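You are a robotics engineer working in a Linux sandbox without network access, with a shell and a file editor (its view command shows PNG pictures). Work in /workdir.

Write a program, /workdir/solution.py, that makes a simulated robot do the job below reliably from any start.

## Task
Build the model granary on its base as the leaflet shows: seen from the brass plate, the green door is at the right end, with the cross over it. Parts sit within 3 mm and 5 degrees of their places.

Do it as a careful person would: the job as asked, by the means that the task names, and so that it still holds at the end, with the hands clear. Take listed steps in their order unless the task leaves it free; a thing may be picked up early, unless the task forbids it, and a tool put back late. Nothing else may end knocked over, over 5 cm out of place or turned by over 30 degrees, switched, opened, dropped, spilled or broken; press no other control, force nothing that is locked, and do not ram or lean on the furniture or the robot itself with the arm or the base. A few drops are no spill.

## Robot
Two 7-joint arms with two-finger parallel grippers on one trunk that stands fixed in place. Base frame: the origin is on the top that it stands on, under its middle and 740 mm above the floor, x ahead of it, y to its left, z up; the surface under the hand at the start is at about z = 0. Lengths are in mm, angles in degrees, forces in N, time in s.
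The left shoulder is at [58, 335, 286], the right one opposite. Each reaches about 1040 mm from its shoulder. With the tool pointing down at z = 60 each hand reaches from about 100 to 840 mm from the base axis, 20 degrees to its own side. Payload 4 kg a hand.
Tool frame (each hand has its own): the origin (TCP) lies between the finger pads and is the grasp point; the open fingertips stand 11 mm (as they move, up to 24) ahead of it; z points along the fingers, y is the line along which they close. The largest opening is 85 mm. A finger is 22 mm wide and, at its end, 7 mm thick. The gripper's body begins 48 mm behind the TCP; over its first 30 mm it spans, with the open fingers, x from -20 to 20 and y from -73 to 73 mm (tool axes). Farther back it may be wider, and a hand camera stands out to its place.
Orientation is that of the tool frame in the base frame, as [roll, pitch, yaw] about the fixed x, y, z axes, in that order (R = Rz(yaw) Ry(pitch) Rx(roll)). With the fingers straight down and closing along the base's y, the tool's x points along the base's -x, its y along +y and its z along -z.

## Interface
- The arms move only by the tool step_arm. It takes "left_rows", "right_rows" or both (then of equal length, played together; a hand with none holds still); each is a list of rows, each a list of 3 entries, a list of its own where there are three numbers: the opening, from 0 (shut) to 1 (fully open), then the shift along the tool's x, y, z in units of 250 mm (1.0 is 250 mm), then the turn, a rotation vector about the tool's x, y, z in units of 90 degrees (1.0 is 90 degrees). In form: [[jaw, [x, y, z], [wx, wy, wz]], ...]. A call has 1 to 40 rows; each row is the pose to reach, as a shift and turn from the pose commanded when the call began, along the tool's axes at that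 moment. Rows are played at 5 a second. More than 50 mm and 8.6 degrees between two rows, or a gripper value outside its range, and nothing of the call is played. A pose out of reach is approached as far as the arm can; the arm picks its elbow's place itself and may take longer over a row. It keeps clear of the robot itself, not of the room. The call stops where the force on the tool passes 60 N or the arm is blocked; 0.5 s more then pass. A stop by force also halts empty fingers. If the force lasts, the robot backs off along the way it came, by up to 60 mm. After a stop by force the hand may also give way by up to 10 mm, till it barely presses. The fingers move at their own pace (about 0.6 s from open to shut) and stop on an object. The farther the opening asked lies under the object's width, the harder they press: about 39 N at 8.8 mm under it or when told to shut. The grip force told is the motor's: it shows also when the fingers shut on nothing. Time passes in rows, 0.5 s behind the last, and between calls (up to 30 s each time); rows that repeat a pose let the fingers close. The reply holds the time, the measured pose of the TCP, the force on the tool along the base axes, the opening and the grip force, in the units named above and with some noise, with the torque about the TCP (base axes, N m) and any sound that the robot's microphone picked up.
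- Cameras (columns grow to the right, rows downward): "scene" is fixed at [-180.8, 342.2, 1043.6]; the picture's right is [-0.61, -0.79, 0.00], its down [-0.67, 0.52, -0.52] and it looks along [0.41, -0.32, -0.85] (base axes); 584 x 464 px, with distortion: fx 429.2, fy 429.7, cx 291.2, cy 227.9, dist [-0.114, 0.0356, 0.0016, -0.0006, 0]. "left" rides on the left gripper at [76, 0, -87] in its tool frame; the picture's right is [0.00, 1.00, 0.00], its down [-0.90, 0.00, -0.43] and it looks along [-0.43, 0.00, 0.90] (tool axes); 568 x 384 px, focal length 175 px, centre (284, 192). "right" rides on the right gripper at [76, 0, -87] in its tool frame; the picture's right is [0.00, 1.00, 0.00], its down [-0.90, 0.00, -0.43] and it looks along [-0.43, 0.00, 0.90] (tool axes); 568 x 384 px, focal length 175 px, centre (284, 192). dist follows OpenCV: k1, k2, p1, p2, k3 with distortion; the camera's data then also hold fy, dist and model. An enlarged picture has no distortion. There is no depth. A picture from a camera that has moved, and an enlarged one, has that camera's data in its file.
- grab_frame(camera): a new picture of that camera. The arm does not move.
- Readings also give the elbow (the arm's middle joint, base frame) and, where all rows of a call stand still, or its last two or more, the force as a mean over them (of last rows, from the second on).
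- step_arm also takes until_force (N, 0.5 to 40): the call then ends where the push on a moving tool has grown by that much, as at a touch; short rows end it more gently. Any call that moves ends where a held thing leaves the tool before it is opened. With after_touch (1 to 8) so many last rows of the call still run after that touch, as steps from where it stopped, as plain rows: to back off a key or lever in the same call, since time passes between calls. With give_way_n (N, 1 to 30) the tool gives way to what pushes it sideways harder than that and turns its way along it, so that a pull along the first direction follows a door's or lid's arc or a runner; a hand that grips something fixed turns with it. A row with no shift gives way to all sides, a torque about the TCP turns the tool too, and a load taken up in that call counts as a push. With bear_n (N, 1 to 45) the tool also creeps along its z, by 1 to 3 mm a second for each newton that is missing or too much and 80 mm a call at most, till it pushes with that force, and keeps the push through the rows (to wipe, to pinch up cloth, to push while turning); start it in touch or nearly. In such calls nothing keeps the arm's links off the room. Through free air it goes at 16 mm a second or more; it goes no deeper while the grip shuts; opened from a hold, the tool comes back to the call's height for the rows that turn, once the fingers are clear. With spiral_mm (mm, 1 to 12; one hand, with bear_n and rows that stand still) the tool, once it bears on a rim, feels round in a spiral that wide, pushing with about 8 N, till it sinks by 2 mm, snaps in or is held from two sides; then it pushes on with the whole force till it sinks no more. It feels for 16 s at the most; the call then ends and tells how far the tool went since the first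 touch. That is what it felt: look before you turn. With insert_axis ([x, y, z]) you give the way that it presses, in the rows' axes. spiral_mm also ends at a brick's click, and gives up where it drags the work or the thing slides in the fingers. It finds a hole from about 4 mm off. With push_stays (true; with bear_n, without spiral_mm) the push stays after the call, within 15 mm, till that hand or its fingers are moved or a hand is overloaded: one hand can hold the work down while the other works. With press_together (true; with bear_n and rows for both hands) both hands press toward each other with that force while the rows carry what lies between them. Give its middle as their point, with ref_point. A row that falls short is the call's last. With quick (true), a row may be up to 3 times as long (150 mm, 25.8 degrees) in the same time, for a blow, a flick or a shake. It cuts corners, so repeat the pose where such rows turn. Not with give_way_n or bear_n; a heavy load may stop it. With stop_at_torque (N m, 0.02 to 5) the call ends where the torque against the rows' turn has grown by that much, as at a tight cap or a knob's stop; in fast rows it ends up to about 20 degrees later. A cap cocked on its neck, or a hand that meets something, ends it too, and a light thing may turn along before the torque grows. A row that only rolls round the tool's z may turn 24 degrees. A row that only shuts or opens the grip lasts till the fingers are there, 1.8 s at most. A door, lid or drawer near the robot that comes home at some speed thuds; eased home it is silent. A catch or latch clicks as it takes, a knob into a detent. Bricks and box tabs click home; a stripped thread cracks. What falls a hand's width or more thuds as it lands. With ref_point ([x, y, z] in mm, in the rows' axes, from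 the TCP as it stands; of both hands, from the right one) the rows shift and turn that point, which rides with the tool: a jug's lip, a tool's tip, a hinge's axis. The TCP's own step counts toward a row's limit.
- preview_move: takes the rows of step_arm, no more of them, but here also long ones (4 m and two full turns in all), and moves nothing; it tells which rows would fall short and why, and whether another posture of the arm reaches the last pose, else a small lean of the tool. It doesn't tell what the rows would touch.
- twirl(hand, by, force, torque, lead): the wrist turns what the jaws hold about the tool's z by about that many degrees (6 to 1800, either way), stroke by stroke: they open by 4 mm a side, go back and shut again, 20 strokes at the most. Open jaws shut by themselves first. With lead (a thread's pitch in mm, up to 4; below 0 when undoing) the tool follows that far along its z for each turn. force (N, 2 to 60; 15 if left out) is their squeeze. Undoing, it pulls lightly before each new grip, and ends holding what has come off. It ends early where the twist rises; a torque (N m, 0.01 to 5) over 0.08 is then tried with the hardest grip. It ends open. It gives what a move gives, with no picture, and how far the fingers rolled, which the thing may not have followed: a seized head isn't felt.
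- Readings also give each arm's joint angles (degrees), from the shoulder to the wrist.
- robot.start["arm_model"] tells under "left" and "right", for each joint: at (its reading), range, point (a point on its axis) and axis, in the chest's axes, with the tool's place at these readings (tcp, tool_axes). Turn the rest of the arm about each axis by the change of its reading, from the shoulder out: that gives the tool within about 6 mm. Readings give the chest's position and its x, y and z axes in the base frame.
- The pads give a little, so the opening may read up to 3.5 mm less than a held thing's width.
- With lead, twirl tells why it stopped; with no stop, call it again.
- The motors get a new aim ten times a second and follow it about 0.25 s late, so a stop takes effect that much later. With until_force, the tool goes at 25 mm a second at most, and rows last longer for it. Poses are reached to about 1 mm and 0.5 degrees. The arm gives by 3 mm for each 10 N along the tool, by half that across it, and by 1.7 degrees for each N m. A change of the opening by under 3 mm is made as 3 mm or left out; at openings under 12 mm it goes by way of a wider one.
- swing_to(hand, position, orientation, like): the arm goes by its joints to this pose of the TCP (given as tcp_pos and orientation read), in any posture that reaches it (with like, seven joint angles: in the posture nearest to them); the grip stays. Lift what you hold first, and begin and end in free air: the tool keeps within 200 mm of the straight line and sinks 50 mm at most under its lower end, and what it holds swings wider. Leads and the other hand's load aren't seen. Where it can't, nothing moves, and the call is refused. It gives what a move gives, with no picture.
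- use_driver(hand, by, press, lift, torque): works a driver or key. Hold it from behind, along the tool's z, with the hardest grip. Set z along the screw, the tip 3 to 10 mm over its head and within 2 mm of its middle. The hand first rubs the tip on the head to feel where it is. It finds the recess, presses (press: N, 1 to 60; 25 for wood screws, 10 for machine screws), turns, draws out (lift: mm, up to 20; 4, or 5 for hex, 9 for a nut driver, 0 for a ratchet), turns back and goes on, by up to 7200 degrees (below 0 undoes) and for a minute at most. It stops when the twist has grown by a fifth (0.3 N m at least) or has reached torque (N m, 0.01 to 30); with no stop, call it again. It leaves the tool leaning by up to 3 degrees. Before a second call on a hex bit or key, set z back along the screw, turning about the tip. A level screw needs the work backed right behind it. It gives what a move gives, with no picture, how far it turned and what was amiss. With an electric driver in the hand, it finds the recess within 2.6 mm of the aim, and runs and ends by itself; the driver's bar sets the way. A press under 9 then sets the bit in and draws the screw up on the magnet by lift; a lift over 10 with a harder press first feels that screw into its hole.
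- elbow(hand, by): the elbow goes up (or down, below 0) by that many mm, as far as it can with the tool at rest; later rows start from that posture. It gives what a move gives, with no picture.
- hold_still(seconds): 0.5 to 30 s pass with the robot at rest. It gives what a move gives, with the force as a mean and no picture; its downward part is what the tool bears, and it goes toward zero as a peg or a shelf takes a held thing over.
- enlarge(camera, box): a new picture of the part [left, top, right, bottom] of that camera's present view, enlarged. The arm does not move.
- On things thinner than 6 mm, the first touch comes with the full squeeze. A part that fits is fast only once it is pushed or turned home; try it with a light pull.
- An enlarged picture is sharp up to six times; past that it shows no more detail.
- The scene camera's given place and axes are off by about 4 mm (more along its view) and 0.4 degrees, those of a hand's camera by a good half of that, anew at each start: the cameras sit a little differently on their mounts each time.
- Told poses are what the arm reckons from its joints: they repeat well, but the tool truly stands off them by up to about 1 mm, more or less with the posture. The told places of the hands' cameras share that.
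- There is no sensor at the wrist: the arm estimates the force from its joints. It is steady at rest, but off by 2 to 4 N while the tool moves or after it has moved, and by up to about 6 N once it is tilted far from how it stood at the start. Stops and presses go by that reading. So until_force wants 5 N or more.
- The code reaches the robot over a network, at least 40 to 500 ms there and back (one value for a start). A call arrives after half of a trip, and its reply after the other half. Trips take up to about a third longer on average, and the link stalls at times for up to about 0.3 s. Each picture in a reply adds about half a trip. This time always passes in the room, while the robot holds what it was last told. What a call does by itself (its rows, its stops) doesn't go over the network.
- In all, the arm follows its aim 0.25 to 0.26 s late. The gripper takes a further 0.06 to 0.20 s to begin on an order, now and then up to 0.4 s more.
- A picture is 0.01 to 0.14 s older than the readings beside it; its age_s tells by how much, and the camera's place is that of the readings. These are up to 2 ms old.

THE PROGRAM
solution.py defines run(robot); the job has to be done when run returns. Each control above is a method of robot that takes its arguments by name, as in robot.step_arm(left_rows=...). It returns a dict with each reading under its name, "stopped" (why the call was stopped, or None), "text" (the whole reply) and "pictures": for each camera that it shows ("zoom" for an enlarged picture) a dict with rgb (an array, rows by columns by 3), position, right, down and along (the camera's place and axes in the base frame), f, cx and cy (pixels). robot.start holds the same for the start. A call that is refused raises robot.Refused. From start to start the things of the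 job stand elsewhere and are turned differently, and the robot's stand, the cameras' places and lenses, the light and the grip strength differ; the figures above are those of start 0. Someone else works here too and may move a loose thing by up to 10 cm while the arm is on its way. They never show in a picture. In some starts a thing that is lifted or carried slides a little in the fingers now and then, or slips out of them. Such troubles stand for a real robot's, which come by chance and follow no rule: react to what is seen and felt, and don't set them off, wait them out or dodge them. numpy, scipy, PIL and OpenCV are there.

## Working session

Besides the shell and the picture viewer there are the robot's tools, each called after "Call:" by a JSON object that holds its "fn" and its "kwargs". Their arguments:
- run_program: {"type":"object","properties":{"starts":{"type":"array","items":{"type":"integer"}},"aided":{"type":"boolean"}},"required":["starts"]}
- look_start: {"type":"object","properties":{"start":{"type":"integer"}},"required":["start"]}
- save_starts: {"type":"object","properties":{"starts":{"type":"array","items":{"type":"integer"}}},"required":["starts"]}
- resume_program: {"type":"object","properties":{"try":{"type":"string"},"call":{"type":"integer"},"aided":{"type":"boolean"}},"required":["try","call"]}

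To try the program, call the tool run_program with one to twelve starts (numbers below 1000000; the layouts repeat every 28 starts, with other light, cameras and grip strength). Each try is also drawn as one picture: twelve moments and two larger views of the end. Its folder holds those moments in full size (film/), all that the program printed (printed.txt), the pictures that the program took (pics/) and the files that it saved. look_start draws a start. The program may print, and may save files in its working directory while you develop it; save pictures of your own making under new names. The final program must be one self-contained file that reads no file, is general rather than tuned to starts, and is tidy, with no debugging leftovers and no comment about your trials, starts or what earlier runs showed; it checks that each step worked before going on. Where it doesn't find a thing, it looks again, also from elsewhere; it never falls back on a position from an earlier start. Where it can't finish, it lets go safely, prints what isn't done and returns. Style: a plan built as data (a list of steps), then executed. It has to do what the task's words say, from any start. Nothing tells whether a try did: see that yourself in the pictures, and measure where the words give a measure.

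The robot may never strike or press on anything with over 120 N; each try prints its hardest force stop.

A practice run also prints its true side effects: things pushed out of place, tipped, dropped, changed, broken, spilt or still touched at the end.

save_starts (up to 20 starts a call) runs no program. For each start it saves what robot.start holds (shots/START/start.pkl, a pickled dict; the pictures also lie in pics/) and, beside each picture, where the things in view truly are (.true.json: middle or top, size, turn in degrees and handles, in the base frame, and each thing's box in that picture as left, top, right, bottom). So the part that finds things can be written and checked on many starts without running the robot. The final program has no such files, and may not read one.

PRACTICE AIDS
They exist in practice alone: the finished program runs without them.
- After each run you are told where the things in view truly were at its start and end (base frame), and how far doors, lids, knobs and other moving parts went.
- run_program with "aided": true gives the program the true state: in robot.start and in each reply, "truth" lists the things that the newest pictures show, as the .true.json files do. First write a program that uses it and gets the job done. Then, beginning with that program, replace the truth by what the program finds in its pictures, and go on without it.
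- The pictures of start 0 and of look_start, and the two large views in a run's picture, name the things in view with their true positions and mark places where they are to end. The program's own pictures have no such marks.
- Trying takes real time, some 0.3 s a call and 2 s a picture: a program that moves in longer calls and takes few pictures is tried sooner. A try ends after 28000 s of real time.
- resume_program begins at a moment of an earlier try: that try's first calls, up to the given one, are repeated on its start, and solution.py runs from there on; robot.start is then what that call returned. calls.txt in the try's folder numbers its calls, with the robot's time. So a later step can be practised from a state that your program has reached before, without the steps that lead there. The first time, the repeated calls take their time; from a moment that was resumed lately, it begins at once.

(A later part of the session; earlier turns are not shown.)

```bash
cd /workdir; cat src/c_parts.py src/d_fit.py
```

```text
# ---------------------------------------------------------------- the kit

# Fingers that close along one of a thing's axes, their tips so deep past a point of it and so far to the side.
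Grip = namedtuple("Grip", "point axis width depths cost asides", defaults=[0.0, (0, -4, 4, -7.5, 7.5)])
Grasp = namedtuple("Grasp", "tool width cost")
CLOSING = {"x": turn(z=-90) @ DOWN, "y": DOWN, "z": turn(x=90) @ DOWN, "x+y": turn(z=-45) @ DOWN, "x-y": turn(z=45) @ DOWN}
GAP = 13.0


class Kind:
    """A sort of thing: its shape and paint, how many turns about z look alike, where fingers can take it,
    how else it may rest, and what it carries at the start."""

    def __init__(self, name, shape, paint, turns, grips=(), rests=(), cargo=()):
        self.name, self.shape, self.paint, self.grips, self.cargo = name, shape, paint, grips, cargo
        self.small = shape.radius < 50.0
        self.regrasp = 8.0 if turns > 2 else 20.0 if self.small else 1000.0
        self.symmetries = np.array([turn(z=360.0 * k / turns) for k in range(turns)])
        self.rests = [shift(z=-carry(rest, shape.corners)[:, 2].min()) @ rest for rest in (np.eye(4), *rests)]

    def loaded_skin(self, spacing):
        return np.vstack([self.shape.skin(spacing)] + [carry(place, part.shape.skin(spacing)) for part, place in self.cargo])

    def grasps(self):
        """Tool poses in the thing's frame: each grip, from either side, tilted about the line of closing."""
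        skin, found = self.loaded_skin(1.5 if self.small else 3.0), []
        for grip in self.grips:
            sides = (0, 180) if len(self.symmetries) == 1 or grip.axis == "z" else (0,)
            for side, tilt, depth, aside in itertools.product(sides, range(-170, 181, 10), grip.depths, grip.asides):
                tips = shift(*grip.point) @ CLOSING[grip.axis] @ turn(z=side) @ turn(y=tilt) @ shift(aside, 0.0, depth)
                x, y, z = carry(inverse(tips), skin).T
                width = 2 * np.abs(y[(np.abs(x) < 12.5) & (z < 1.5) & (z > -39.0) & (np.abs(y) < grip.width / 2 + GAP)]).max()
                if width < grip.width + 2.0:
                    tool = tips @ shift(z=-fingertip(width))
                    hand = [Body(gripper(width)[1], tool)] + [Body(shape, tool) for shape in (*gripper(width + GAP), CAMERA_CASE)]
                    if clearance(skin, hand, 1.5) >= 1.5:
                        found.append(Grasp(tool, width, grip.cost + (aside / 6) ** 2 + 0.7 * grip.depths.index(depth)))
        return found


def gable_shape(panels):
    slope = 28.0 / 47.0
    inner = [(-34.5, 0), (34.5, 0), (34.5, 94 - 34.5 * slope), (0, 94), (-34.5, 94 - 34.5 * slope)]
    rib = box((-8, -2.7), (41.75, 47), (0, 66.5))
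    pieces = [slab((-2.7, 8), [(-47, 0), (47, 0), (47, 66), (0, 94), (-47, 66)]), slab((-8, -2.7), inner),
              rib, mirrored(rib, 1), box(9.4, 40, (-10, 0))]
    marks = [(np.array([[8.3, y, z] for y, z in ((left, low), (right, low), (right, high), (left, high))]), np.eye(3)[0])
             for left, right, low, high in panels]
    return Shape(pieces, marks)


def finial_shape(*top):
    return Shape([loft(oblong(5, 9, 0), box(8, 12, (1.5, 10.1))), box(16.1, 16.1, (10.1, 18.2)), *top])


SOCKETS = [(x, y) for x in (-78.0, 0.0, 78.0) for y in (-29.1, 29.1)]
ENDS = (103.8, -103.8)
ROOF_SLOPE = slab((-121.4, 121.4), [(0, 40.25), (60.2, 4.65), (58.1, 0), (0, 34.6)])
BALL = loft(*(circle(8.2 * np.cos(a), 50.2 + 4.1 * np.sin(a), sides=12) for a in np.radians(range(-75, 76, 30))))

BASE = Kind("base", Shape([box(270, 140, (0, 22)), box(70, (-70.5, -70), (4, 19))],
                          [(oblong(15, 15, 22, x, y), UP) for x, y in SOCKETS]), "grey", 1)
PILLAR = Kind("pillar", Shape([box(13.5, 13.5, (0, 10.6)), loft(oblong(23.1, 23.1, 10.6), oblong(17.3, 17.3, 56)),
                               loft(circle(5.9, 56, sides=12), circle(5.9, 74, sides=12), circle(2.9, 77, sides=12))]),
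              "grey", 4, [Grip((0, 0, 44), "x", 20.0, (14, 7)), Grip((0, 0, 24), "x", 22.0, (7,), 4.0, (0,))],
              [turn(y=angle) for angle in (93.65, 72, 50, 115)])
CAPSTONE = Kind("capstone", Shape([loft(circle(41.5, 0), circle(41.9, 7.55), circle(7.3, 10.5))], [(circle(7.3, 10.55, sides=12), UP)]),
                "grey", 24, [Grip((0, 0, 4.4), "x", 41.5, (3.2, 2.2, 1.2), 0.0, (0, -4, 4, -7, 7, -9, 9))], [turn(y=180)])
FLOOR = Kind("floor", Shape([box(232, 100, (0, 12)), box(47, 25, (12, 36.5))],
                            [(circle(8.2, 12, x, y, 12), UP) for x, y in SOCKETS] + [(oblong(10.4, 41, 12, x), UP) for x in ENDS]),
             "grey", 2, [Grip((0, 0, 24), "y", 25.0, (9, 5)), Grip((0, 0, 24), "x", 47.0, (9, 5), 0.4), Grip((0, 40, 6), "z", 12.0, (8,), 9.0, (0,))])
GABLE_GRIPS = [Grip((0, 0, 72), "x", 16.0, (14,)), Grip((0, 0, -6), "y", 40.0, (4, 2), 2.0, (0, -4, 4, -7, 7, -9, 9)),
               *(Grip((0, y, z), "x", 16.0, (12,), cost, (0,)) for y in (-22, 22) for z, cost in ((62, 0.6), (30, 2.0)))]
DOOR_GABLE = Kind("door gable", gable_shape([(-18, 18, 3.5, 59)]), "grey", 1, GABLE_GRIPS, [turn(y=90), turn(y=-90)])
PLAIN_GABLE = Kind("plain gable", gable_shape([]), "grey", 1, GABLE_GRIPS, [turn(y=90), turn(y=-90)])
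WALL = Kind("wall", Shape([box(199.3, 6.1, (0, 64.5))]), "red", 2,
            [*(Grip((x, 0, 54), "y", 6.1, (14, 6), (x / 50) ** 2, (0,)) for x in (0, 35, -35, 70, -70, 88, -88)),
             *(Grip((x, 0, 32.25), "z", 64.5, (2, 1), 1.0, (0, -4, 4)) for x in (0, 45, 85))], [turn(x=90)])
ROOF = Kind("roof", Shape([ROOF_SLOPE, mirrored(ROOF_SLOPE, 1), box(186.5, 13.8, (35, 51.2))]
                          + [box((x - 10.4, x + 10.4), 20.85, (35, 57.25)) for x in ENDS],
                          [(oblong(8.95, 12.9, 57.25, x), UP) for x in ENDS]), "red", 2, [Grip((0, 0, 45), "y", 13.8, (5, 3))])
CROSS = Kind("cross", finial_shape(box(7.9, 7.9, (18.2, 60)), box(7.9, 34, (40.1, 47))), "grey", 2,
             [Grip((0, 0, 44), "x", 7.9, (14, 4)), Grip((0, 0, 43.5), "y", 34.0, (9, 3), 0.4), Grip((0, 0, 14), "y", 16.1, (5, 2), 2.0)],
             [turn(y=angle) for angle in (95, 72, 50)])
PINNACLE = Kind("pinnacle", finial_shape(loft(box(14.1, 14.1, (18.2, 27.2)), oblong(4.8, 4.8, 47)), BALL), "grey", 2,
                [*(Grip((0, 0, 18), axis, 16.1, (5, 2)) for axis in "xy"), *(Grip((0, 0, 15), axis, 22.8, (5,), 4.0, (0, -4, 4)) for axis in ("x+y", "x-y"))],
                [turn(y=angle) for angle in (97, 72, 50)])
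GABLE_RACK = Kind("gable rack", Shape([box(210, 70, (0, 16.6))], [(oblong(9, 13, 16.6, x), UP) for x in (-82, 82)]), "wood", 2,
                  [Grip((x, 0, 10), "y", 70.0, (6, 2)) for x in (92, 75)], cargo=[(PLAIN_GABLE, turn(z=yaw) @ shift(28, 0, 16.6)) for yaw in (0, 180)])
WALL_RACK = Kind("wall rack", Shape([box(221.3, 70.6, (0, 16.4))]), "wood", 2,
                 [Grip((x, 20, 60.7), "y", 6.1, (14, 6), (x / 30) ** 2, (0,)) for x in (-70, -35, 0, 35, 70)], cargo=[(WALL, shift(0, y, 6.7)) for y in (-20, 20)])
TRAY = Kind("tray", Shape([box(149.5, 93, (0, 16.4))]), "wood", 2)
LEAFLET = Kind("leaflet", Shape([slab((-212.5, 212.5), [(-95, 0), (95, 0), (1.5, 280), (0.5, 281), (-0.5, 281), (-1.5, 280)])]), "grey", 2)
MAST = Shape([loft(circle(96, 0, sides=12), circle(96, 100, sides=12)), box((-110, 84), 70, (98, 125)),
              loft(circle(46, 125, sides=8), circle(46, 700, -60, sides=8))])


Panel = namedtuple("Panel", "name inner outer normal area hue")


def lattice(xs, ys, zs):
    return np.array(list(itertools.product(xs, ys, zs)), float)


BRASS_PLATE = Panel("brass plate", lattice(range(-28, 29, 8), [-70.6], (9, 11.5, 14)), lattice((-70, -60, -50, 50, 60, 70), [-70.6], (9, 11.5, 14)),
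                    np.array([0.0, -1.0, 0.0]), 1050.0, np.array([1.0, 0.0, -1.0]))
GREEN_DOOR = Panel("green door", lattice([8.4], (-10, -4, 4, 10), range(12, 53, 8)), lattice([8.4], (-38, -30, 30, 38), range(12, 53, 8)),
                   np.array([1.0, 0.0, 0.0]), 2000.0, np.array([-1.0, 1.0, 0.0]))


class Thing:
    """One thing, where it was last seen.  A built part has a place on the base; an unwanted one is to be set aside."""

    def __init__(self, kind, pose):
        self.kind, self.shape, self.pose = kind, kind.shape, pose
        self.place = self.carrier = None
        self.lost = self.unwanted = self.shifted = False
        self.refusals = 0

    @property
    def body(self):
        return Body(self.shape, self.pose)


# ---------------------------------------------------------------- pictures and fitting shapes to them

class View:
    """A picture with its camera's pose (x right, y down, z ahead) and whatever of the robot is in the way."""

    def __init__(self, picture, mount=np.eye(4), screens=()):
        self.rgb, self.focus = picture["rgb"], picture["f"]
        self.centre = np.array([picture["cx"], picture["cy"]]) - 0.5
        self.size = np.array(self.rgb.shape[1::-1])
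        self.lens = np.array([[self.focus, 0.0, self.centre[0]], [0.0, self.focus, self.centre[1]], [0.0, 0.0, 1.0]])
        if "dist" in picture:
            self.rgb = cv2.undistort(self.rgb, self.lens, np.array(picture["dist"]))
        self.told = shift(*picture["position"])
        self.told[:3, :3] = Rotation.from_matrix(np.column_stack([picture[key] for key in ("right", "down", "along")])).as_matrix()
        self.remount(mount)
        self.screens = list(screens)
        self.tint = self.paints = self._smooth = None

    def remount(self, mount):
        self.pose = self.told @ mount
        self.eye = self.pose[:3, 3]

    def project(self, points):
        local = (points - self.eye) @ self.pose[:3, :3]
        return self.centre + self.focus * local[..., :2] / np.maximum(local[..., 2:], 1e-3)

    def shows(self, pixels, margin=0):
        return ((pixels >= margin) & (pixels <= self.size - 1 - margin)).all(-1)

    def silhouette(self, bodies):
        """The pixels that the bodies cover."""
        mask = np.zeros(self.size[::-1], np.uint8)
        for shape, pose in bodies:
            middle = (carry(pose, shape.centre) - self.eye) @ self.pose[:3, :3]
            slack = shape.radius * np.hypot(self.focus, self.size.max() + np.abs(self.centre).max())
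            if np.any(np.abs(self.focus * middle[:2] + (self.centre - self.size / 2) * middle[2]) > self.size / 2 * middle[2] + slack):
                continue
            for solid in shape.solids:
                ends = carry(pose, solid.edges[:, :2])
                depth = (ends - self.eye) @ self.pose[:3, 2] - 15.0
                ends, depth = ends[depth.max(1) > 0], depth[depth.max(1) > 0]
                if len(ends):
                    behind = np.minimum(depth, 0.0) / np.minimum(depth - depth[:, ::-1], -1e-9)
                    pixels = self.project(ends + behind[..., None] * (ends[:, ::-1] - ends)).reshape(-1, 2)
                    cv2.fillConvexPoly(mask, cv2.convexHull(np.round(pixels * 4).astype(np.int32)), 1, shift=2)
        return mask > 0

    def colours(self, pixels):
        if self._smooth is None:
            self._smooth = cv2.GaussianBlur(self.rgb.astype(np.uint16) * 256, (0, 0), 0.7)
        flat = pixels.reshape(len(pixels), -1, 2).astype(np.float32)
        found = cv2.remap(self._smooth, flat, None, cv2.INTER_LINEAR, borderMode=cv2.BORDER_REPLICATE)
        return found.reshape(pixels.shape[:-1] + (3,)) / np.float32(256.0)


Trace = namedtuple("Trace", "points pixels normals levers contrast scale")
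Fit = namedtuple("Fit", "pose support count")


def edge_points(body, view, others, pitch):
    """Points on those edges of a body that the view shows, and the stretch of edge that each stands for."""
    shape, pose = body
    ends, normals = carry(pose, shape.edges[:, :2]), shape.edges[:, 2:] @ pose[:3, :3].T
    facing = np.einsum("ekj,ej->ek", normals, unit(view.eye - ends.mean(1)))
    sharp = np.einsum("ej,ej->e", normals[:, 0], normals[:, 1])
    sharp = (sharp < 0.8) | (sharp > 0.99999)
    ends = ends[(facing.max(1) > 0.08) & sharp | (facing.max(1) > 0) & (facing.min(1) <= 0) & ~sharp]
    ends = ends[((ends - view.eye) @ view.pose[:3, 2] > 20).all(1)]
    lengths = np.linalg.norm(np.diff(view.project(ends), axis=1)[:, 0], axis=1)
    counts = np.where(lengths > 1.0, np.clip(np.round(lengths / pitch), 1, 300), 0).astype(int)
    edge = np.repeat(np.arange(len(ends)), counts)
    stretch = (ends[edge, 1] - ends[edge, 0]) / counts[edge, None]
    points = ends[edge, 0] + stretch * (np.arange(len(edge)) - (np.cumsum(counts) - counts)[edge] + 0.5)[:, None]
    keep = view.shows(view.project(points), 3)
    keep[keep] = ~hidden(view.eye, points[keep], [body, *others, *view.screens])
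    return points[keep], stretch[keep]


def trace(body, view, others, reach, pitch):
    """The contrast across a body's edges, out to reach pixels, and how a move of the body shifts each edge."""
    points, stretch = edge_points(body, view, others, pitch)
    if not len(points):
        return None
    pixels = view.project(points)
    along = view.project(points + stretch / 2) - view.project(points - stretch / 2)
    normals = unit(along) @ np.array([[0.0, 1.0], [-1.0, 0.0]])
    across = np.arange(-reach - 1, reach + 2)[:, None, None] * normals[:, None, None]
    strips = pixels[:, None, None] + across + np.linspace(-0.4, 0.4, 5)[:, None] * along[:, None, None]
    profile = view.colours(strips).mean(2)
    contrast = np.linalg.norm(profile[:, 2:] - profile[:, :-2], axis=2) / (0.02 * profile[:, 1:-1].mean(2) + 2.0)
    pull = np.stack([((view.project(points + 0.01 * axis) - pixels) * normals).sum(1) / 0.01 for axis in np.eye(3)], 1)
    levers = np.hstack([pull, np.radians(np.cross(points - body.pose[:3, 3], pull))])
    return Trace(points, pixels, normals, levers, contrast, np.linalg.norm(pull, axis=1))


def traces(body, views, others, reach, pitch=7.0):
    found = [one for one in (trace(body, view, others, reach, pitch) for view in views) if one]
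    return Trace(*map(np.concatenate, zip(*found))) if found else None


def edginess(contrast):
    """From 0 for grain to 1 for a plain edge."""
    return contrast ** 2 / (contrast ** 2 + 9.0)


def nearest_edges(found):
    """For each point, the offset in pixels of the edge that suits it best, and how plain that edge is."""
    contrast = found.contrast
    reach = contrast.shape[1] // 2
    before, middle, after = contrast[:, :-2], contrast[:, 1:-1], contrast[:, 2:]
    offsets = np.arange(1 - reach, reach)
    merit = np.where((middle >= before) & (middle > after), edginess(middle), 0.0)
    rows, best = np.arange(len(merit)), (merit * np.exp(-(offsets / reach) ** 2 * 1.5)).argmax(1)
    before, middle, after = before[rows, best], middle[rows, best], after[rows, best]
    fraction = np.clip((after - before) / np.maximum(2 * (2 * middle - before - after), 1e-6), -0.5, 0.5)
    return offsets[best] + fraction, merit[rows, best]


def search(body, views, others, axes):
    """The best pose within the moves spanned by the columns of axes, by random trials on a blurred edge score."""
    dice = np.random.default_rng(0)
    pose = body.pose
    for share in (1.0, 0.35):
        probe = traces(Body(body.shape, pose), views, others, 1, 14.0)
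        if probe is None:
            break
        reach = int(np.clip(np.percentile(np.abs(probe.levers @ axes).sum(1), 80) * share, 4, 90))
        found = traces(Body(body.shape, pose), views, others, reach, max(7.0, len(probe.points) / 25.0))
        merit = edginess(found.contrast)
        merit = merit * (found.contrast >= ndimage.maximum_filter1d(found.contrast, 3, axis=1))
        merit = ndimage.maximum_filter1d(merit, 1 + 2 * (reach // 20), axis=1)
        merit = np.pad(ndimage.gaussian_filter1d(merit, 0.6 + reach / 25, axis=1), ((0, 0), (1, 1)))
        levers = (found.levers @ axes).astype(np.float32)
        rows = np.arange(len(merit)) * merit.shape[1]
        trials = dice.uniform(-share, share, (4000, axes.shape[1]))
        trials[0] = 0.0
        for spread in (0.12, 0.05, 0.02, 0.0):
            places = np.clip(trials.astype(np.float32) @ levers.T + (reach + 1.5), 0, 2 * reach + 2).astype(int)
            scores = merit.ravel()[places + rows].mean(1) * (1.0 - 0.05 * (trials ** 2).mean(1))
            best = trials[np.argsort(-scores)[:20]]
            trials = np.vstack([best, best.repeat(40, 0) + dice.normal(0, spread * share, (800, axes.shape[1]))])
        pose = nudge(pose, axes @ best[0])
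    return pose


def solve(levers, offsets, merit, strayed, tolerance):
    """The step that takes up most of the offsets, heeding neither stray ones nor moves that they leave open."""
    step = np.zeros(len(strayed))
    for _ in range(6):
        weighted = levers.T * merit / (1.0 + ((offsets - levers @ step) / tolerance) ** 2) ** 2 / 4.0
        step = np.linalg.solve(weighted @ levers + np.eye(len(step)), weighted @ offsets - strayed)
    return step


def settle(body, views, others, axes, prior):
    """The pose that lays the body's edges on the nearest ones in the views, staying loosely near the prior."""
    pose, support, count = body.pose, 0.0, 0
    for reach in (6, 4, 3):
        found = traces(Body(body.shape, pose), views, others, reach)
        if found is None:
            return Fit(pose, 0.0, 0)
        offsets, merit = nearest_edges(found)
        levers = found.levers @ axes
        strayed = np.linalg.lstsq(axes, offset(prior, pose), rcond=None)[0]
        step = solve(levers, offsets, merit, strayed, reach / 4)
        pose = nudge(pose, axes @ step)
        support, count = np.mean(merit * np.exp(-((offsets - levers @ step) / 1.5) ** 2)), len(merit)
    return Fit(pose, support, count)


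def freedom(slack, frame=np.eye(4)):
    """Moves of the given sizes along and about a frame's axes, as columns; a size of zero leaves one out."""
    return (np.kron(np.eye(2), frame[:3, :3]) * slack)[:, np.array(slack) > 0]


def fit(body, views, others, wide, fine):
    """Search for a body within the wide moves, then settle it with the fine ones."""
    pose = body.pose if wide is None else search(body, views, others, wide)
    return settle(Body(body.shape, pose), views, others, fine, body.pose)


def calibrate(views, bodies):
    """How one camera sits on its mount, from its views of bodies that stand on the table."""
    poses, mount = [body.pose for body in bodies], np.zeros(6)
    sliding = freedom((4.0, 4.0, 0.0, 0.0, 0.0, 2.0))
    slack = np.array([3.0, 3.0, 5.0, 0.3, 0.3, 0.3])
    for reach in (18, 14, 12, 10, 8, 6, 5, 4, 3, 3):
        for view in views:
            view.remount(nudge(np.eye(4), mount))
        placed = [Body(body.shape, pose) for body, pose in zip(bodies, poses)]
        levers, offsets, merits = [np.zeros((0, 6 + 3 * len(bodies)))], [[]], [[]]
        for view, (k, body) in itertools.product(views, enumerate(placed)):
            found = trace(body, view, placed[:k] + placed[k + 1:], reach, 14.0)
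            if found:
                pull, rows = found.levers[:, :3], np.zeros((len(found.points), levers[0].shape[1]))
                rows[:, :6] = -np.hstack([pull, np.radians(np.cross(found.points - view.eye, pull))]) @ freedom(slack, view.pose)
                rows[:, 6 + 3 * k:9 + 3 * k] = found.levers @ sliding
                for collected, values in zip((levers, offsets, merits), (rows, *nearest_edges(found))):
                    collected.append(values)
        strayed = np.concatenate([mount / slack, np.zeros(3 * len(bodies))])
        step = solve(*map(np.concatenate, (levers, offsets, merits)), strayed, reach / 4)
        mount = mount + step[:6] * slack
        poses = [nudge(pose, sliding @ move) for pose, move in zip(poses, step[6:].reshape(-1, 3))]
    return nudge(np.eye(4), mount)
```

```bash
cd /workdir; cat src/e_table.py src/f_arm.py src/g_find.py
```

```text
# ---------------------------------------------------------------- the table top

class Grid:
    """Square cells over a part of the table, as the pixels of a map: x along its rows, y down its columns."""

    def __init__(self, low, high, cell):
        self.low, self.cell = np.array(low, float), cell
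        self.size = tuple(int(count) for count in np.ceil((np.array(high) - low) / cell))
        self.points = np.stack(np.meshgrid(*map(np.arange, self.size)), -1) * cell + self.low

    def rectify(self, view, image, level):
        """The view's image laid on the plane at that height; zero where it shows nothing."""
        plane = np.array([[self.cell, 0, self.low[0]], [0, self.cell, self.low[1]], [0, 0, level], [0, 0, 1]])
        mapping = view.lens @ inverse(view.pose)[:3] @ plane
        flat = cv2.warpPerspective(image, mapping, self.size, flags=cv2.INTER_LINEAR | cv2.WARP_INVERSE_MAP)
        if (oblong(*self.size, 1.0, *np.divide(self.size, 2)) @ mapping[2]).min() < 0.0:
            flat[np.less.outer(mapping[2, 1] * np.arange(self.size[1]), -mapping[2, 0] * np.arange(self.size[0]) - mapping[2, 2])] = 0
        return flat


def tints(view):
    """How much greener than red, and than blue, each pixel is."""
    logs = np.log(cv2.GaussianBlur(view.rgb.astype(np.float32), (0, 0), 0.8) + 6.0)
    return logs[..., 1] - logs[..., 0], logs[..., 1] - logs[..., 2]


def table_tint(views):
    """The tints of the green table top in one camera's views."""
    red, blue = np.concatenate([np.reshape(tints(view), (2, -1))[:, ::7].copy() for view in views], axis=1)
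    counts, bounds = np.histogram(red, 40, (0.1, 0.5))
    green = np.abs(red - bounds[ndimage.gaussian_filter1d(counts, 2.0, mode="constant").argmax()]) < 0.05
    return np.median(red[green]), np.median(blue[green])


def table_outline(views):
    """The corners of the rectangle round all the table top that the views show."""
    grid = Grid((-1000, -1600), (1800, 1600), 8.0)
    green = np.zeros(grid.size[::-1], bool)
    for view in views:
        mask = ndimage.binary_opening(tints(view)[0] > table_tint([view])[0] - 0.09, iterations=2)
        green |= grid.rectify(view, mask.astype(np.float32), 0.0) > 0.5
    labels, count = ndimage.label(ndimage.binary_closing(ndimage.binary_opening(green, iterations=2), iterations=5))
    if not count:
        raise Trouble("the table is not in view")
    points = grid.points[labels == 1 + np.bincount(labels.ravel())[1:].argmax()]
    return cv2.boxPoints(cv2.minAreaRect(points.astype(np.float32))).astype(float)


# ---------------------------------------------------------------- one arm

UPPER_ARM, FOREARM, FULL_REACH = 421.0, 314.5, 728.0


def between(start, end, step):
    """Poses along the straight way from one pose to another, the last included."""
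    move = offset(start, end)
    count = int(max(1, np.ceil(np.linalg.norm(move[:3]) / step), np.ceil(np.linalg.norm(move[3:]) / 7.0)))
    return [nudge(start, move * k / count) for k in range(1, count + 1)]


class Arm:
    """Moves one hand, and takes its pictures."""

    def __init__(self, robot, name):
        self.robot, self.name = robot, name
        model = robot.start["arm_model"][name]
        self.shoulder = np.array([*model["point"][0][:2], model["point"][1][2]]) + robot.start["chest position"]
        self.side = np.sign(self.shoulder[1])
        self.column = Shape([loft(*(circle(98, z, *self.shoulder[:2], 12) for z in (0, 335)))])
        self.mount = np.eye(4)
        self.tint = self.load = self.held = self.grasp = None
        self.shunned, self.waits = [], False
        self.read(robot.start)
        self.aim, self.jaw = self.pose, min(self.width, OPENING)
        self.lens = inverse(self.pose) @ View(robot.start["pictures"][name]).told

    def read(self, reply):
        self.pose = shift(*reply[self.name + "_tcp_pos"])
        self.pose[:3, :3] = Rotation.from_euler("xyz", reply[self.name + "_orientation"], degrees=True).as_matrix()
        self.width = reply[self.name + "_gripper_width"]
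        self.squeeze = reply[self.name + "_finger_force"]
        self.force = np.array(reply[self.name + "_ft_force"])
        self.joints = np.array(reply[self.name + "_joint angles"])
        self.elbow = np.array(reply[self.name + "_elbow"])

    def rows(self, poses):
        rows, spin = [], np.zeros(3)
        for pose in poses:
            move = offset(np.eye(4), inverse(self.aim) @ pose)
            spin = min((move[3:] + 360.0 * k * unit(move[3:]) for k in (0, -1, 1)), key=lambda s: np.linalg.norm(s - spin))
            rows.append([self.jaw / OPENING, (move[:3] / 250).tolist(), (spin / 90).tolist()])
        return {self.name + "_rows": rows}

    def can_follow(self, poses):
        """Whether the robot's own preview finds the poses in reach and clear of itself."""
        try:
            reply = self.robot.preview_move(**self.rows(poses))
        except self.robot.Refused:
            return False
        return not any("short" in key for key in reply)

    def follow(self, poses, **options):
        """Play the poses as rows; returns why the arm stopped early, if it did."""
        while poses:
            count = next((k for k, pose in enumerate(poses[:40]) if apart(self.aim, pose)[1] > 120.0), 40)
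            part, poses = poses[:count], poses[count:]
            reply = self.robot.step_arm(**self.rows(part), **options)
            self.read(reply)
            distance, angle = apart(self.pose, part[-1])
            stopped = reply["stopped"] or ("fell short" if distance > 4.0 or angle > 2.0 else None)
            self.aim = self.pose if stopped or options.get("bear_n") else part[-1]
            self.watch_load(stopped)
            if stopped:
                return stopped
        return None

    def watch_load(self, stopped):
        """Keep up with where the held part is, and notice if it has gone."""
        if self.load:
            part = self.load
            part.pose = self.pose @ self.held
            if self.width < self.grasp.width - 4.0 or "left the tool" in (stopped or ""):
                self.load = None
                raise Lost(part, "slipped out of the fingers")

    def move(self, goal, step=40.0, **options):
        return self.follow(between(self.aim, goal, step), **options)

    def home_in(self, goal, step=8.0):
        """Move to a pose, and take up what the readings then show to be left."""
        for _ in range(5):
            self.move(goal, step)
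            error = offset(self.pose, goal)
            if np.abs(error[:2] @ self.level_axes()).max() < 0.55 and np.abs(error[3:]).max() < 0.45:
                return
            self.aim = self.pose

    def level_axes(self):
        """The line of closing and the one across it, on the table's plane."""
        return turn(z=bearing(self.pose[:, 1]))[:2, :2]

    def set_jaw(self, width):
        self.jaw = float(np.clip(width, 0.0, OPENING))
        self.follow([self.aim])

    def untwist(self):
        """Bring the elbow back over the line from shoulder to wrist; the tool ends where it began."""
        like = self.joints.copy()
        like[0], like[2] = -self.side * bearing(carry(self.aim, -WRIST * UP) - self.shoulder), 0.0
        angles = Rotation.from_matrix(self.aim[:3, :3]).as_euler("xyz", degrees=True)
        try:
            reply = self.robot.swing_to(hand=self.name, position=self.aim[:3, 3].tolist(), orientation=angles.tolist(), like=like.tolist())
        except self.robot.Refused:
            return
        self.read(reply)
        self.aim = self.pose if reply["stopped"] else self.aim
        self.watch_load(reply["stopped"])

    def polar(self, pose):
        """A pose about the shoulder: radius, azimuth, height, the tool's lean (two) and its spin from mid range."""
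        reach = pose[:2, 3] - self.shoulder[:2]
        local = turn(z=-bearing(reach)) @ pose
        axis = np.cross(-UP, local[:3, 2])
        lean = unit(axis) * np.degrees(np.arctan2(np.linalg.norm(axis), -local[2, 2]))
        spin = bearing((turn(*-lean) @ local)[:3, 0])
        return np.array([np.linalg.norm(reach), bearing(reach), pose[2, 3], lean[0], lean[1], spin])

    def cartesian(self, polar):
        radius, azimuth, height, lean_x, lean_y, spin = polar
        foot = shift(*self.shoulder[:2]) @ turn(z=azimuth) @ shift(radius, 0.0, height)
        return foot @ turn(lean_x, lean_y) @ turn(z=spin + 180.0) @ DOWN

    def polar_now(self):
        polar = self.polar(self.aim)
        wound = -self.side * (self.joints[6] + self.joints[4] * np.cos(np.radians(self.joints[5])))
        polar[5] = wound + wrap(polar[5] - wound)
        return polar

    def arc(self, start, end, rate=1.0):
        """Poses from one polar pose to another, so many to a row's length; the last is included."""
        change = end - start
        length = np.linalg.norm([change[0], np.radians(change[1]) * max(start[0], end[0]), change[2]])
        angle = np.linalg.norm(change[3:5]) + abs(change[5] + change[1]) + 0.3 * abs(change[1])
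        count = int(np.ceil(rate * max(length / 42.0, angle / 7.5)))
        return [self.cartesian(start + change * k / count) for k in range(1, count + 1)]

    def raised(self, polar, height):
        """The polar pose at another height, drawn in as far as the arm's reach asks."""
        polar = np.array([polar[0], polar[1], height, *polar[3:]])
        while polar[0] > 400.0 and np.linalg.norm(carry(self.cartesian(polar), -WRIST * UP) - self.shoulder) > FULL_REACH - 3.0:
            polar[0] -= 5.0
        return polar

    def postures(self, poses):
        """For tool poses: how awkward the best posture is (0 is easy, infinite is none), and where its elbow lies."""
        poses = np.asarray(poses)[:, None]
        tool = poses[..., :3, 2]
        reach = poses[..., :3, 3] - WRIST * tool - self.shoulder
        span = np.linalg.norm(reach, axis=-1, keepdims=True)
        ahead = reach / span
        side = unit(np.cross(UP, ahead))
        out = np.minimum((span ** 2 + UPPER_ARM ** 2 - FOREARM ** 2) / (2 * span), UPPER_ARM - 0.1)
        swivel = np.radians(np.arange(-60.0, 61.0, 10.0))[:, None]
        elbow = out * ahead + np.sqrt(UPPER_ARM ** 2 - out ** 2) * (np.cos(swivel) * np.cross(ahead, side) + np.sin(swivel) * side)
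        fore = unit(reach - elbow)
        hinge, wrist = unit(np.cross(elbow, fore)), unit(np.cross(fore, tool))
        cosines = [(hinge * wrist).sum(-1), (fore * tool).sum(-1), -(wrist * poses[..., :3, 1]).sum(-1)]
        roll, bend, spin = np.degrees(np.arccos(np.clip(cosines, -1, 1)))
        span = span[..., 0]
        cost = (swivel[:, 0] / 1.2) ** 2 + (roll / 120.0) ** 2
        for excess in ((20.0 - bend) / 15.0, (bend - 100.0) / 12.0, (spin - 135.0) / 25.0, (span - 700.0) / 28.0, (275.0 - span) / 23.0):
            cost += np.maximum(excess, 0.0) ** 2
        cost[(roll > 160.0) | (bend > 113.0) | (spin > 168.0) | (span < 252.0) | (span > FULL_REACH)] = np.inf
        return cost.min(1), self.shoulder + elbow[np.arange(len(cost)), cost.argmin(1)]

    def strain(self, poses, hovers):
        """How awkward it is to work at tool poses, coming from others."""
        strain = np.maximum(self.postures(poses)[0], self.postures(hovers)[0])
        strain += (np.maximum(-self.side * poses[:, 1, 3] - 40.0, 0.0) / 110.0) ** 2
        for shunned in self.shunned:
            near = np.linalg.norm(poses[:, :2, 3] - shunned[:2, 3], axis=1) < 70.0
            strain += near * np.where(np.einsum("kij,ij->k", poses[:, :3, :3], shunned[:3, :3]) > 2.9, 30.0, 6.0)
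        return strain

    def links(self, pose, elbow):
        """The arm from the table to the wrist."""
        pieces = [self.column.corners, strut(self.shoulder, elbow, 120), strut(elbow, carry(pose, -WRIST * UP), 110)]
        return Body(Shape(pieces), np.eye(4))

    def hand(self, pose, width):
        """The gripper at a pose, with what it holds."""
        bodies = [Body(shape, pose) for shape in gripper(width)]
        return bodies + ([Body(self.load.shape, pose @ self.held)] if self.load else [])

    def bodies(self):
        """The whole arm as it stands."""
        return [self.links(self.pose, self.elbow)] + [Body(shape, self.pose) for shape in (*gripper(self.width), CAMERA_CASE)]

    def view_from(self, pose):
        """A blank view with the tool at a pose, to tell what it would show."""
        axes = dict(zip(("right", "down", "along", "position"), (pose @ self.lens)[:3].T))
        blank = dict(axes, rgb=np.zeros((384, 568, 3), np.uint8), f=175.3, cx=284.0, cy=192.0)
        return View(blank, self.mount, self.hand(pose, self.width))

    def enlarge(self, box_):
        reply = self.robot.enlarge(camera=self.name, box=[float(side) for side in box_])
        view = View(reply["pictures"]["zoom"], self.mount)
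        self.pose = view.told @ inverse(self.lens)
        view.screens = self.hand(self.pose, self.width)
        view.tint = self.tint
        return view

    def photograph(self, points):
        """A picture enlarged as far as it can be with the points in it."""
        whole = self.view_from(self.pose)
        pixels = np.clip(whole.project(points), 0, whole.size)
        half = whole.size / 2 * np.clip((np.ptp(pixels, axis=0) / whole.size).max(), 1 / 6, 1.0)
        middle = np.clip((pixels.min(0) + pixels.max(0)) / 2, half, whole.size - half)
        return self.enlarge([*(middle - half), *(middle + half)])


# ---------------------------------------------------------------- finding things on the table

LEVELS = (3.0, 9.0, 15.0, 27.0, 43.0, 56.0, 68.0)
PAINTS = ("table", "red", "wood", "grey")


def paints(view):
    """For each pixel, how much it looks like each of PAINTS, from 0 to 100."""
    if view.paints is None:
        red, blue = np.subtract(tints(view), np.reshape(view.tint, (2, 1, 1)), dtype=np.float32)
        table, brick = np.clip((red + 0.17) / 0.1, 0, 1), np.clip((-0.47 - red) / 0.12, 0, 1)
        wood = np.clip(blue / 0.1, 0, 1) * (1 - table - brick)
        view.paints = np.round(100 * np.dstack([table, brick, wood, 1 - table - brick - wood])).astype(np.uint8)
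    return view.paints


def unexplained(view, known, table):
    """The view's paints, with nothing said where it looks past the table or at a known body."""
    covered = ndimage.binary_dilation(view.silhouette([*known, *view.screens]), iterations=3)
    return paints(view) * (view.silhouette([table]) & ~covered)[..., None]


def evidence(images, views, grid):
    """For each of PAINTS, level and cell: how well the views agree that there is such paint, up to 40."""
    maps = np.empty((len(PAINTS), len(LEVELS), *grid.size[::-1]), np.int8)
    for k, level in enumerate(LEVELS):
        seen = np.zeros((*grid.size[::-1], len(PAINTS)), np.uint16)
        for view, image in zip(views, images):
            seen += grid.rectify(view, image, level)
        table, red, wood, grey = np.moveaxis(seen, -1, 0) / (seen.sum(-1, dtype=np.float32) + 70.0)
        maps[:, k] = 40 * np.array([np.minimum(2.5 * table, 1.0), red - 3 * table, wood + 0.5 * (grey + red) - 3 * table, grey + 0.3 * wood - 3 * table])
    return maps


def template(kind, rest):
    """Probes in and closely round a resting thing, as rows of x, y, level, paint and weight."""
    things = [(kind, rest)] + [(part, rest @ place) for part, place in kind.cargo]
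    corners = np.vstack([carry(pose, part.shape.corners) for part, pose in things])
    dice = np.random.default_rng(0)
    levels = dice.integers(0, np.searchsorted(LEVELS, corners[:, 2].max()), 8000)
    points = np.column_stack([dice.uniform(corners.min(0)[:2] - 10, corners.max(0)[:2] + 10, (8000, 2)), np.take(LEVELS, levels)])
    distances = np.array([part.shape.distance(carry(inverse(pose), points)) for part, pose in things])
    paint = np.take([PAINTS.index(part.paint) for part, _ in things], distances.argmin(0))
    outside = np.min([part.shape.distance(carry(inverse(pose), points - drop * UP))
                      for part, pose in things for drop in (-20, -10, 0, 10, 20)], axis=0)
    inside, halo = np.flatnonzero(distances.min(0) < -0.7)[:130], np.flatnonzero((outside > 3.5) & (outside < 10))[:110]
    return np.vstack([np.column_stack([points[inside, :2], levels[inside], paint[inside], np.full(len(inside), 0.6 / len(inside))]),
                      np.column_stack([points[halo, :2], levels[halo], 0 * halo, np.full(len(halo), 0.4 / len(halo))])])


def likely_poses(kind, rest, maps, grid, count):
    """The places where the evidence suits a thing that rests in this way, the best first."""
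    probes = template(kind, rest)
    middle = probes[probes[:, 3] > 0, :2].mean(0)
    probes[:, :2] -= middle
    extent = np.abs(probes[:, :2]).max()
    pad = int(1.5 * extent / grid.cell) + 6
    padded = np.pad(maps, ((0, 0), (0, 0), (pad, pad), (pad, pad)))
    layers = np.ravel_multi_index((probes[:, 3].astype(int), probes[:, 2].astype(int), pad, pad), padded.shape)

    def scores(cells, yaw):
        steps = np.round(carry(turn(z=yaw), probes[:, :3])[:, :2] / grid.cell).astype(int)
        starts = cells @ [1, padded.shape[3]]
        return sum(padded.ravel()[starts + step] * weight for step, weight in zip(layers + steps @ [1, padded.shape[3]], probes[:, 4] / 40))

    stride = 1 if extent < 60 else 3
    used = np.unique(probes[probes[:, 3] > 0, 2]).astype(int)
    cells = np.argwhere(maps[1:, used, ::stride, ::stride].max((0, 1)) > 12)[:, ::-1] * stride
    span = 360.0 / len(kind.symmetries) if rest[2, 2] > 0.99 else 360.0
    yaws = np.arange(0.0, span, 15.0 if extent < 60 else 5.0)
    table = np.array([scores(cells, yaw) for yaw in yaws])
    found = []
    while len(found) < count and table.size and table.max() > 0.3:
        k, cell = np.unravel_index(table.argmax(), table.shape)
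        found.append(shift(*(grid.low + cells[cell] * grid.cell)) @ turn(z=yaws[k]) @ shift(*-middle) @ rest)
        table[:, np.linalg.norm(cells - cells[cell], axis=1) * grid.cell < max(18.0, extent / 2)] = 0.0
    return found


def likeness(body, views, images):
    """How well a body's silhouette covers one unexplained patch in the views: 1 for a perfect match."""
    hit = missed = 0.0
    for view, image in zip(views, images):
        pixels = view.project(carry(body.pose, body.shape.corners))
        if view.shows(pixels).any():
            low, high = np.maximum(pixels.min(0) - 8, 0).astype(int), (pixels.max(0) + 9).astype(int)
            window = np.s_[low[1]:high[1], low[0]:high[0]]
            inside, table, thing = view.silhouette([body])[window], image[window][..., 0] / 100, image[window][..., 1:].sum(-1) / 100
            core = ndimage.binary_erosion(inside)
            ring = ndimage.binary_dilation(inside, iterations=6) & ~ndimage.binary_dilation(inside, iterations=2)
            hit += thing[inside].sum()
            missed += 3 * table[core].sum() + 1.5 * thing[ring].sum()
    return hit / (hit + missed + 100.0)


def overlap(body, others):
    """Whether a body reaches well into one of the others."""
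    points = carry(body.pose, body.shape.skin(5.0))
    return any(min(clearance(points, [other], 0.0), clearance(carry(other.pose, other.shape.skin(5.0)), [body], 0.0))
               < -2.0 - 0.04 * body.shape.radius for other in others)


def recognise(wanted, views, known, table, least):
    """Those of the wanted kinds of thing that the views show beside the known bodies, at least so plainly."""
    grid = Grid(table.shape.corners.min(0)[:2], table.shape.corners.max(0)[:2], 2.5)
    images = [unexplained(view, known, table) for view in views]
    maps = evidence(images, views, grid)
    guesses = []
    for kind in dict.fromkeys(wanted):
        for rest in kind.rests:
            upright = rest is kind.rests[0]
            wide = ((4, 4, 0, 0, 0, 20) if kind.small else (12, 12, 0, 0, 0, 5)) if upright else (6, 6, 3, 15, 15, 15)
            fine = (4, 4, 0, 0, 0, 10 if kind.small else 3) if upright else (3, 3, 3, 10, 10, 10)
            for pose in likely_poses(kind, rest, maps, grid, 2 + upright * wanted.count(kind)):
                near = [view for view in views if view.shows(view.project(carry(pose, kind.shape.corners))).any()]
                cargo = [Body(part.shape, pose @ place) for part, place in kind.cargo]
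                found = fit(Body(kind.shape, pose), near, known + cargo, freedom(wide), freedom(fine))
                quality = found.support * likeness(Body(kind.shape, found.pose), views, images) - 0.05 * (not upright)
                if quality > least:
                    guesses.append((quality, kind, found.pose))
    wanted, accepted = list(wanted), []
    for _, kind, pose in sorted(guesses, key=lambda guess: -guess[0]):
        if kind in wanted and not overlap(Body(kind.shape, pose), known + [thing.body for thing in accepted]):
            wanted.remove(kind)
            accepted.append(Thing(kind, pose))
    return accepted


def panel_contrast(panel, pose, views, bodies):
    """How much a panel's tint stands out from the face round it, and how many pixels of it tell so."""
    normal = pose[:3, :3] @ panel.normal
    inner, outer = (carry(pose, points) for points in (panel.inner, panel.outer))
    contrast = area = 0.0
    for view in views:
        sight = view.eye - inner.mean(0)
        seen = [points[view.shows(view.project(points), 2) & ~hidden(view.eye, points, bodies + view.screens)] for points in (inner, outer)]
        if unit(sight) @ normal > 0.2 and min(map(len, seen)) > 4:
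            logs = [np.log(view.colours(view.project(points)) + 6.0) for points in seen]
            pixels = panel.area * len(seen[0]) / len(inner) * (unit(sight) @ normal) * view.focus ** 2 / (sight @ sight)
            contrast += pixels * (np.median(logs[0], axis=0) - np.median(logs[1], axis=0)) @ panel.hue
            area += pixels
    return contrast / (area + 1e-9), area
```

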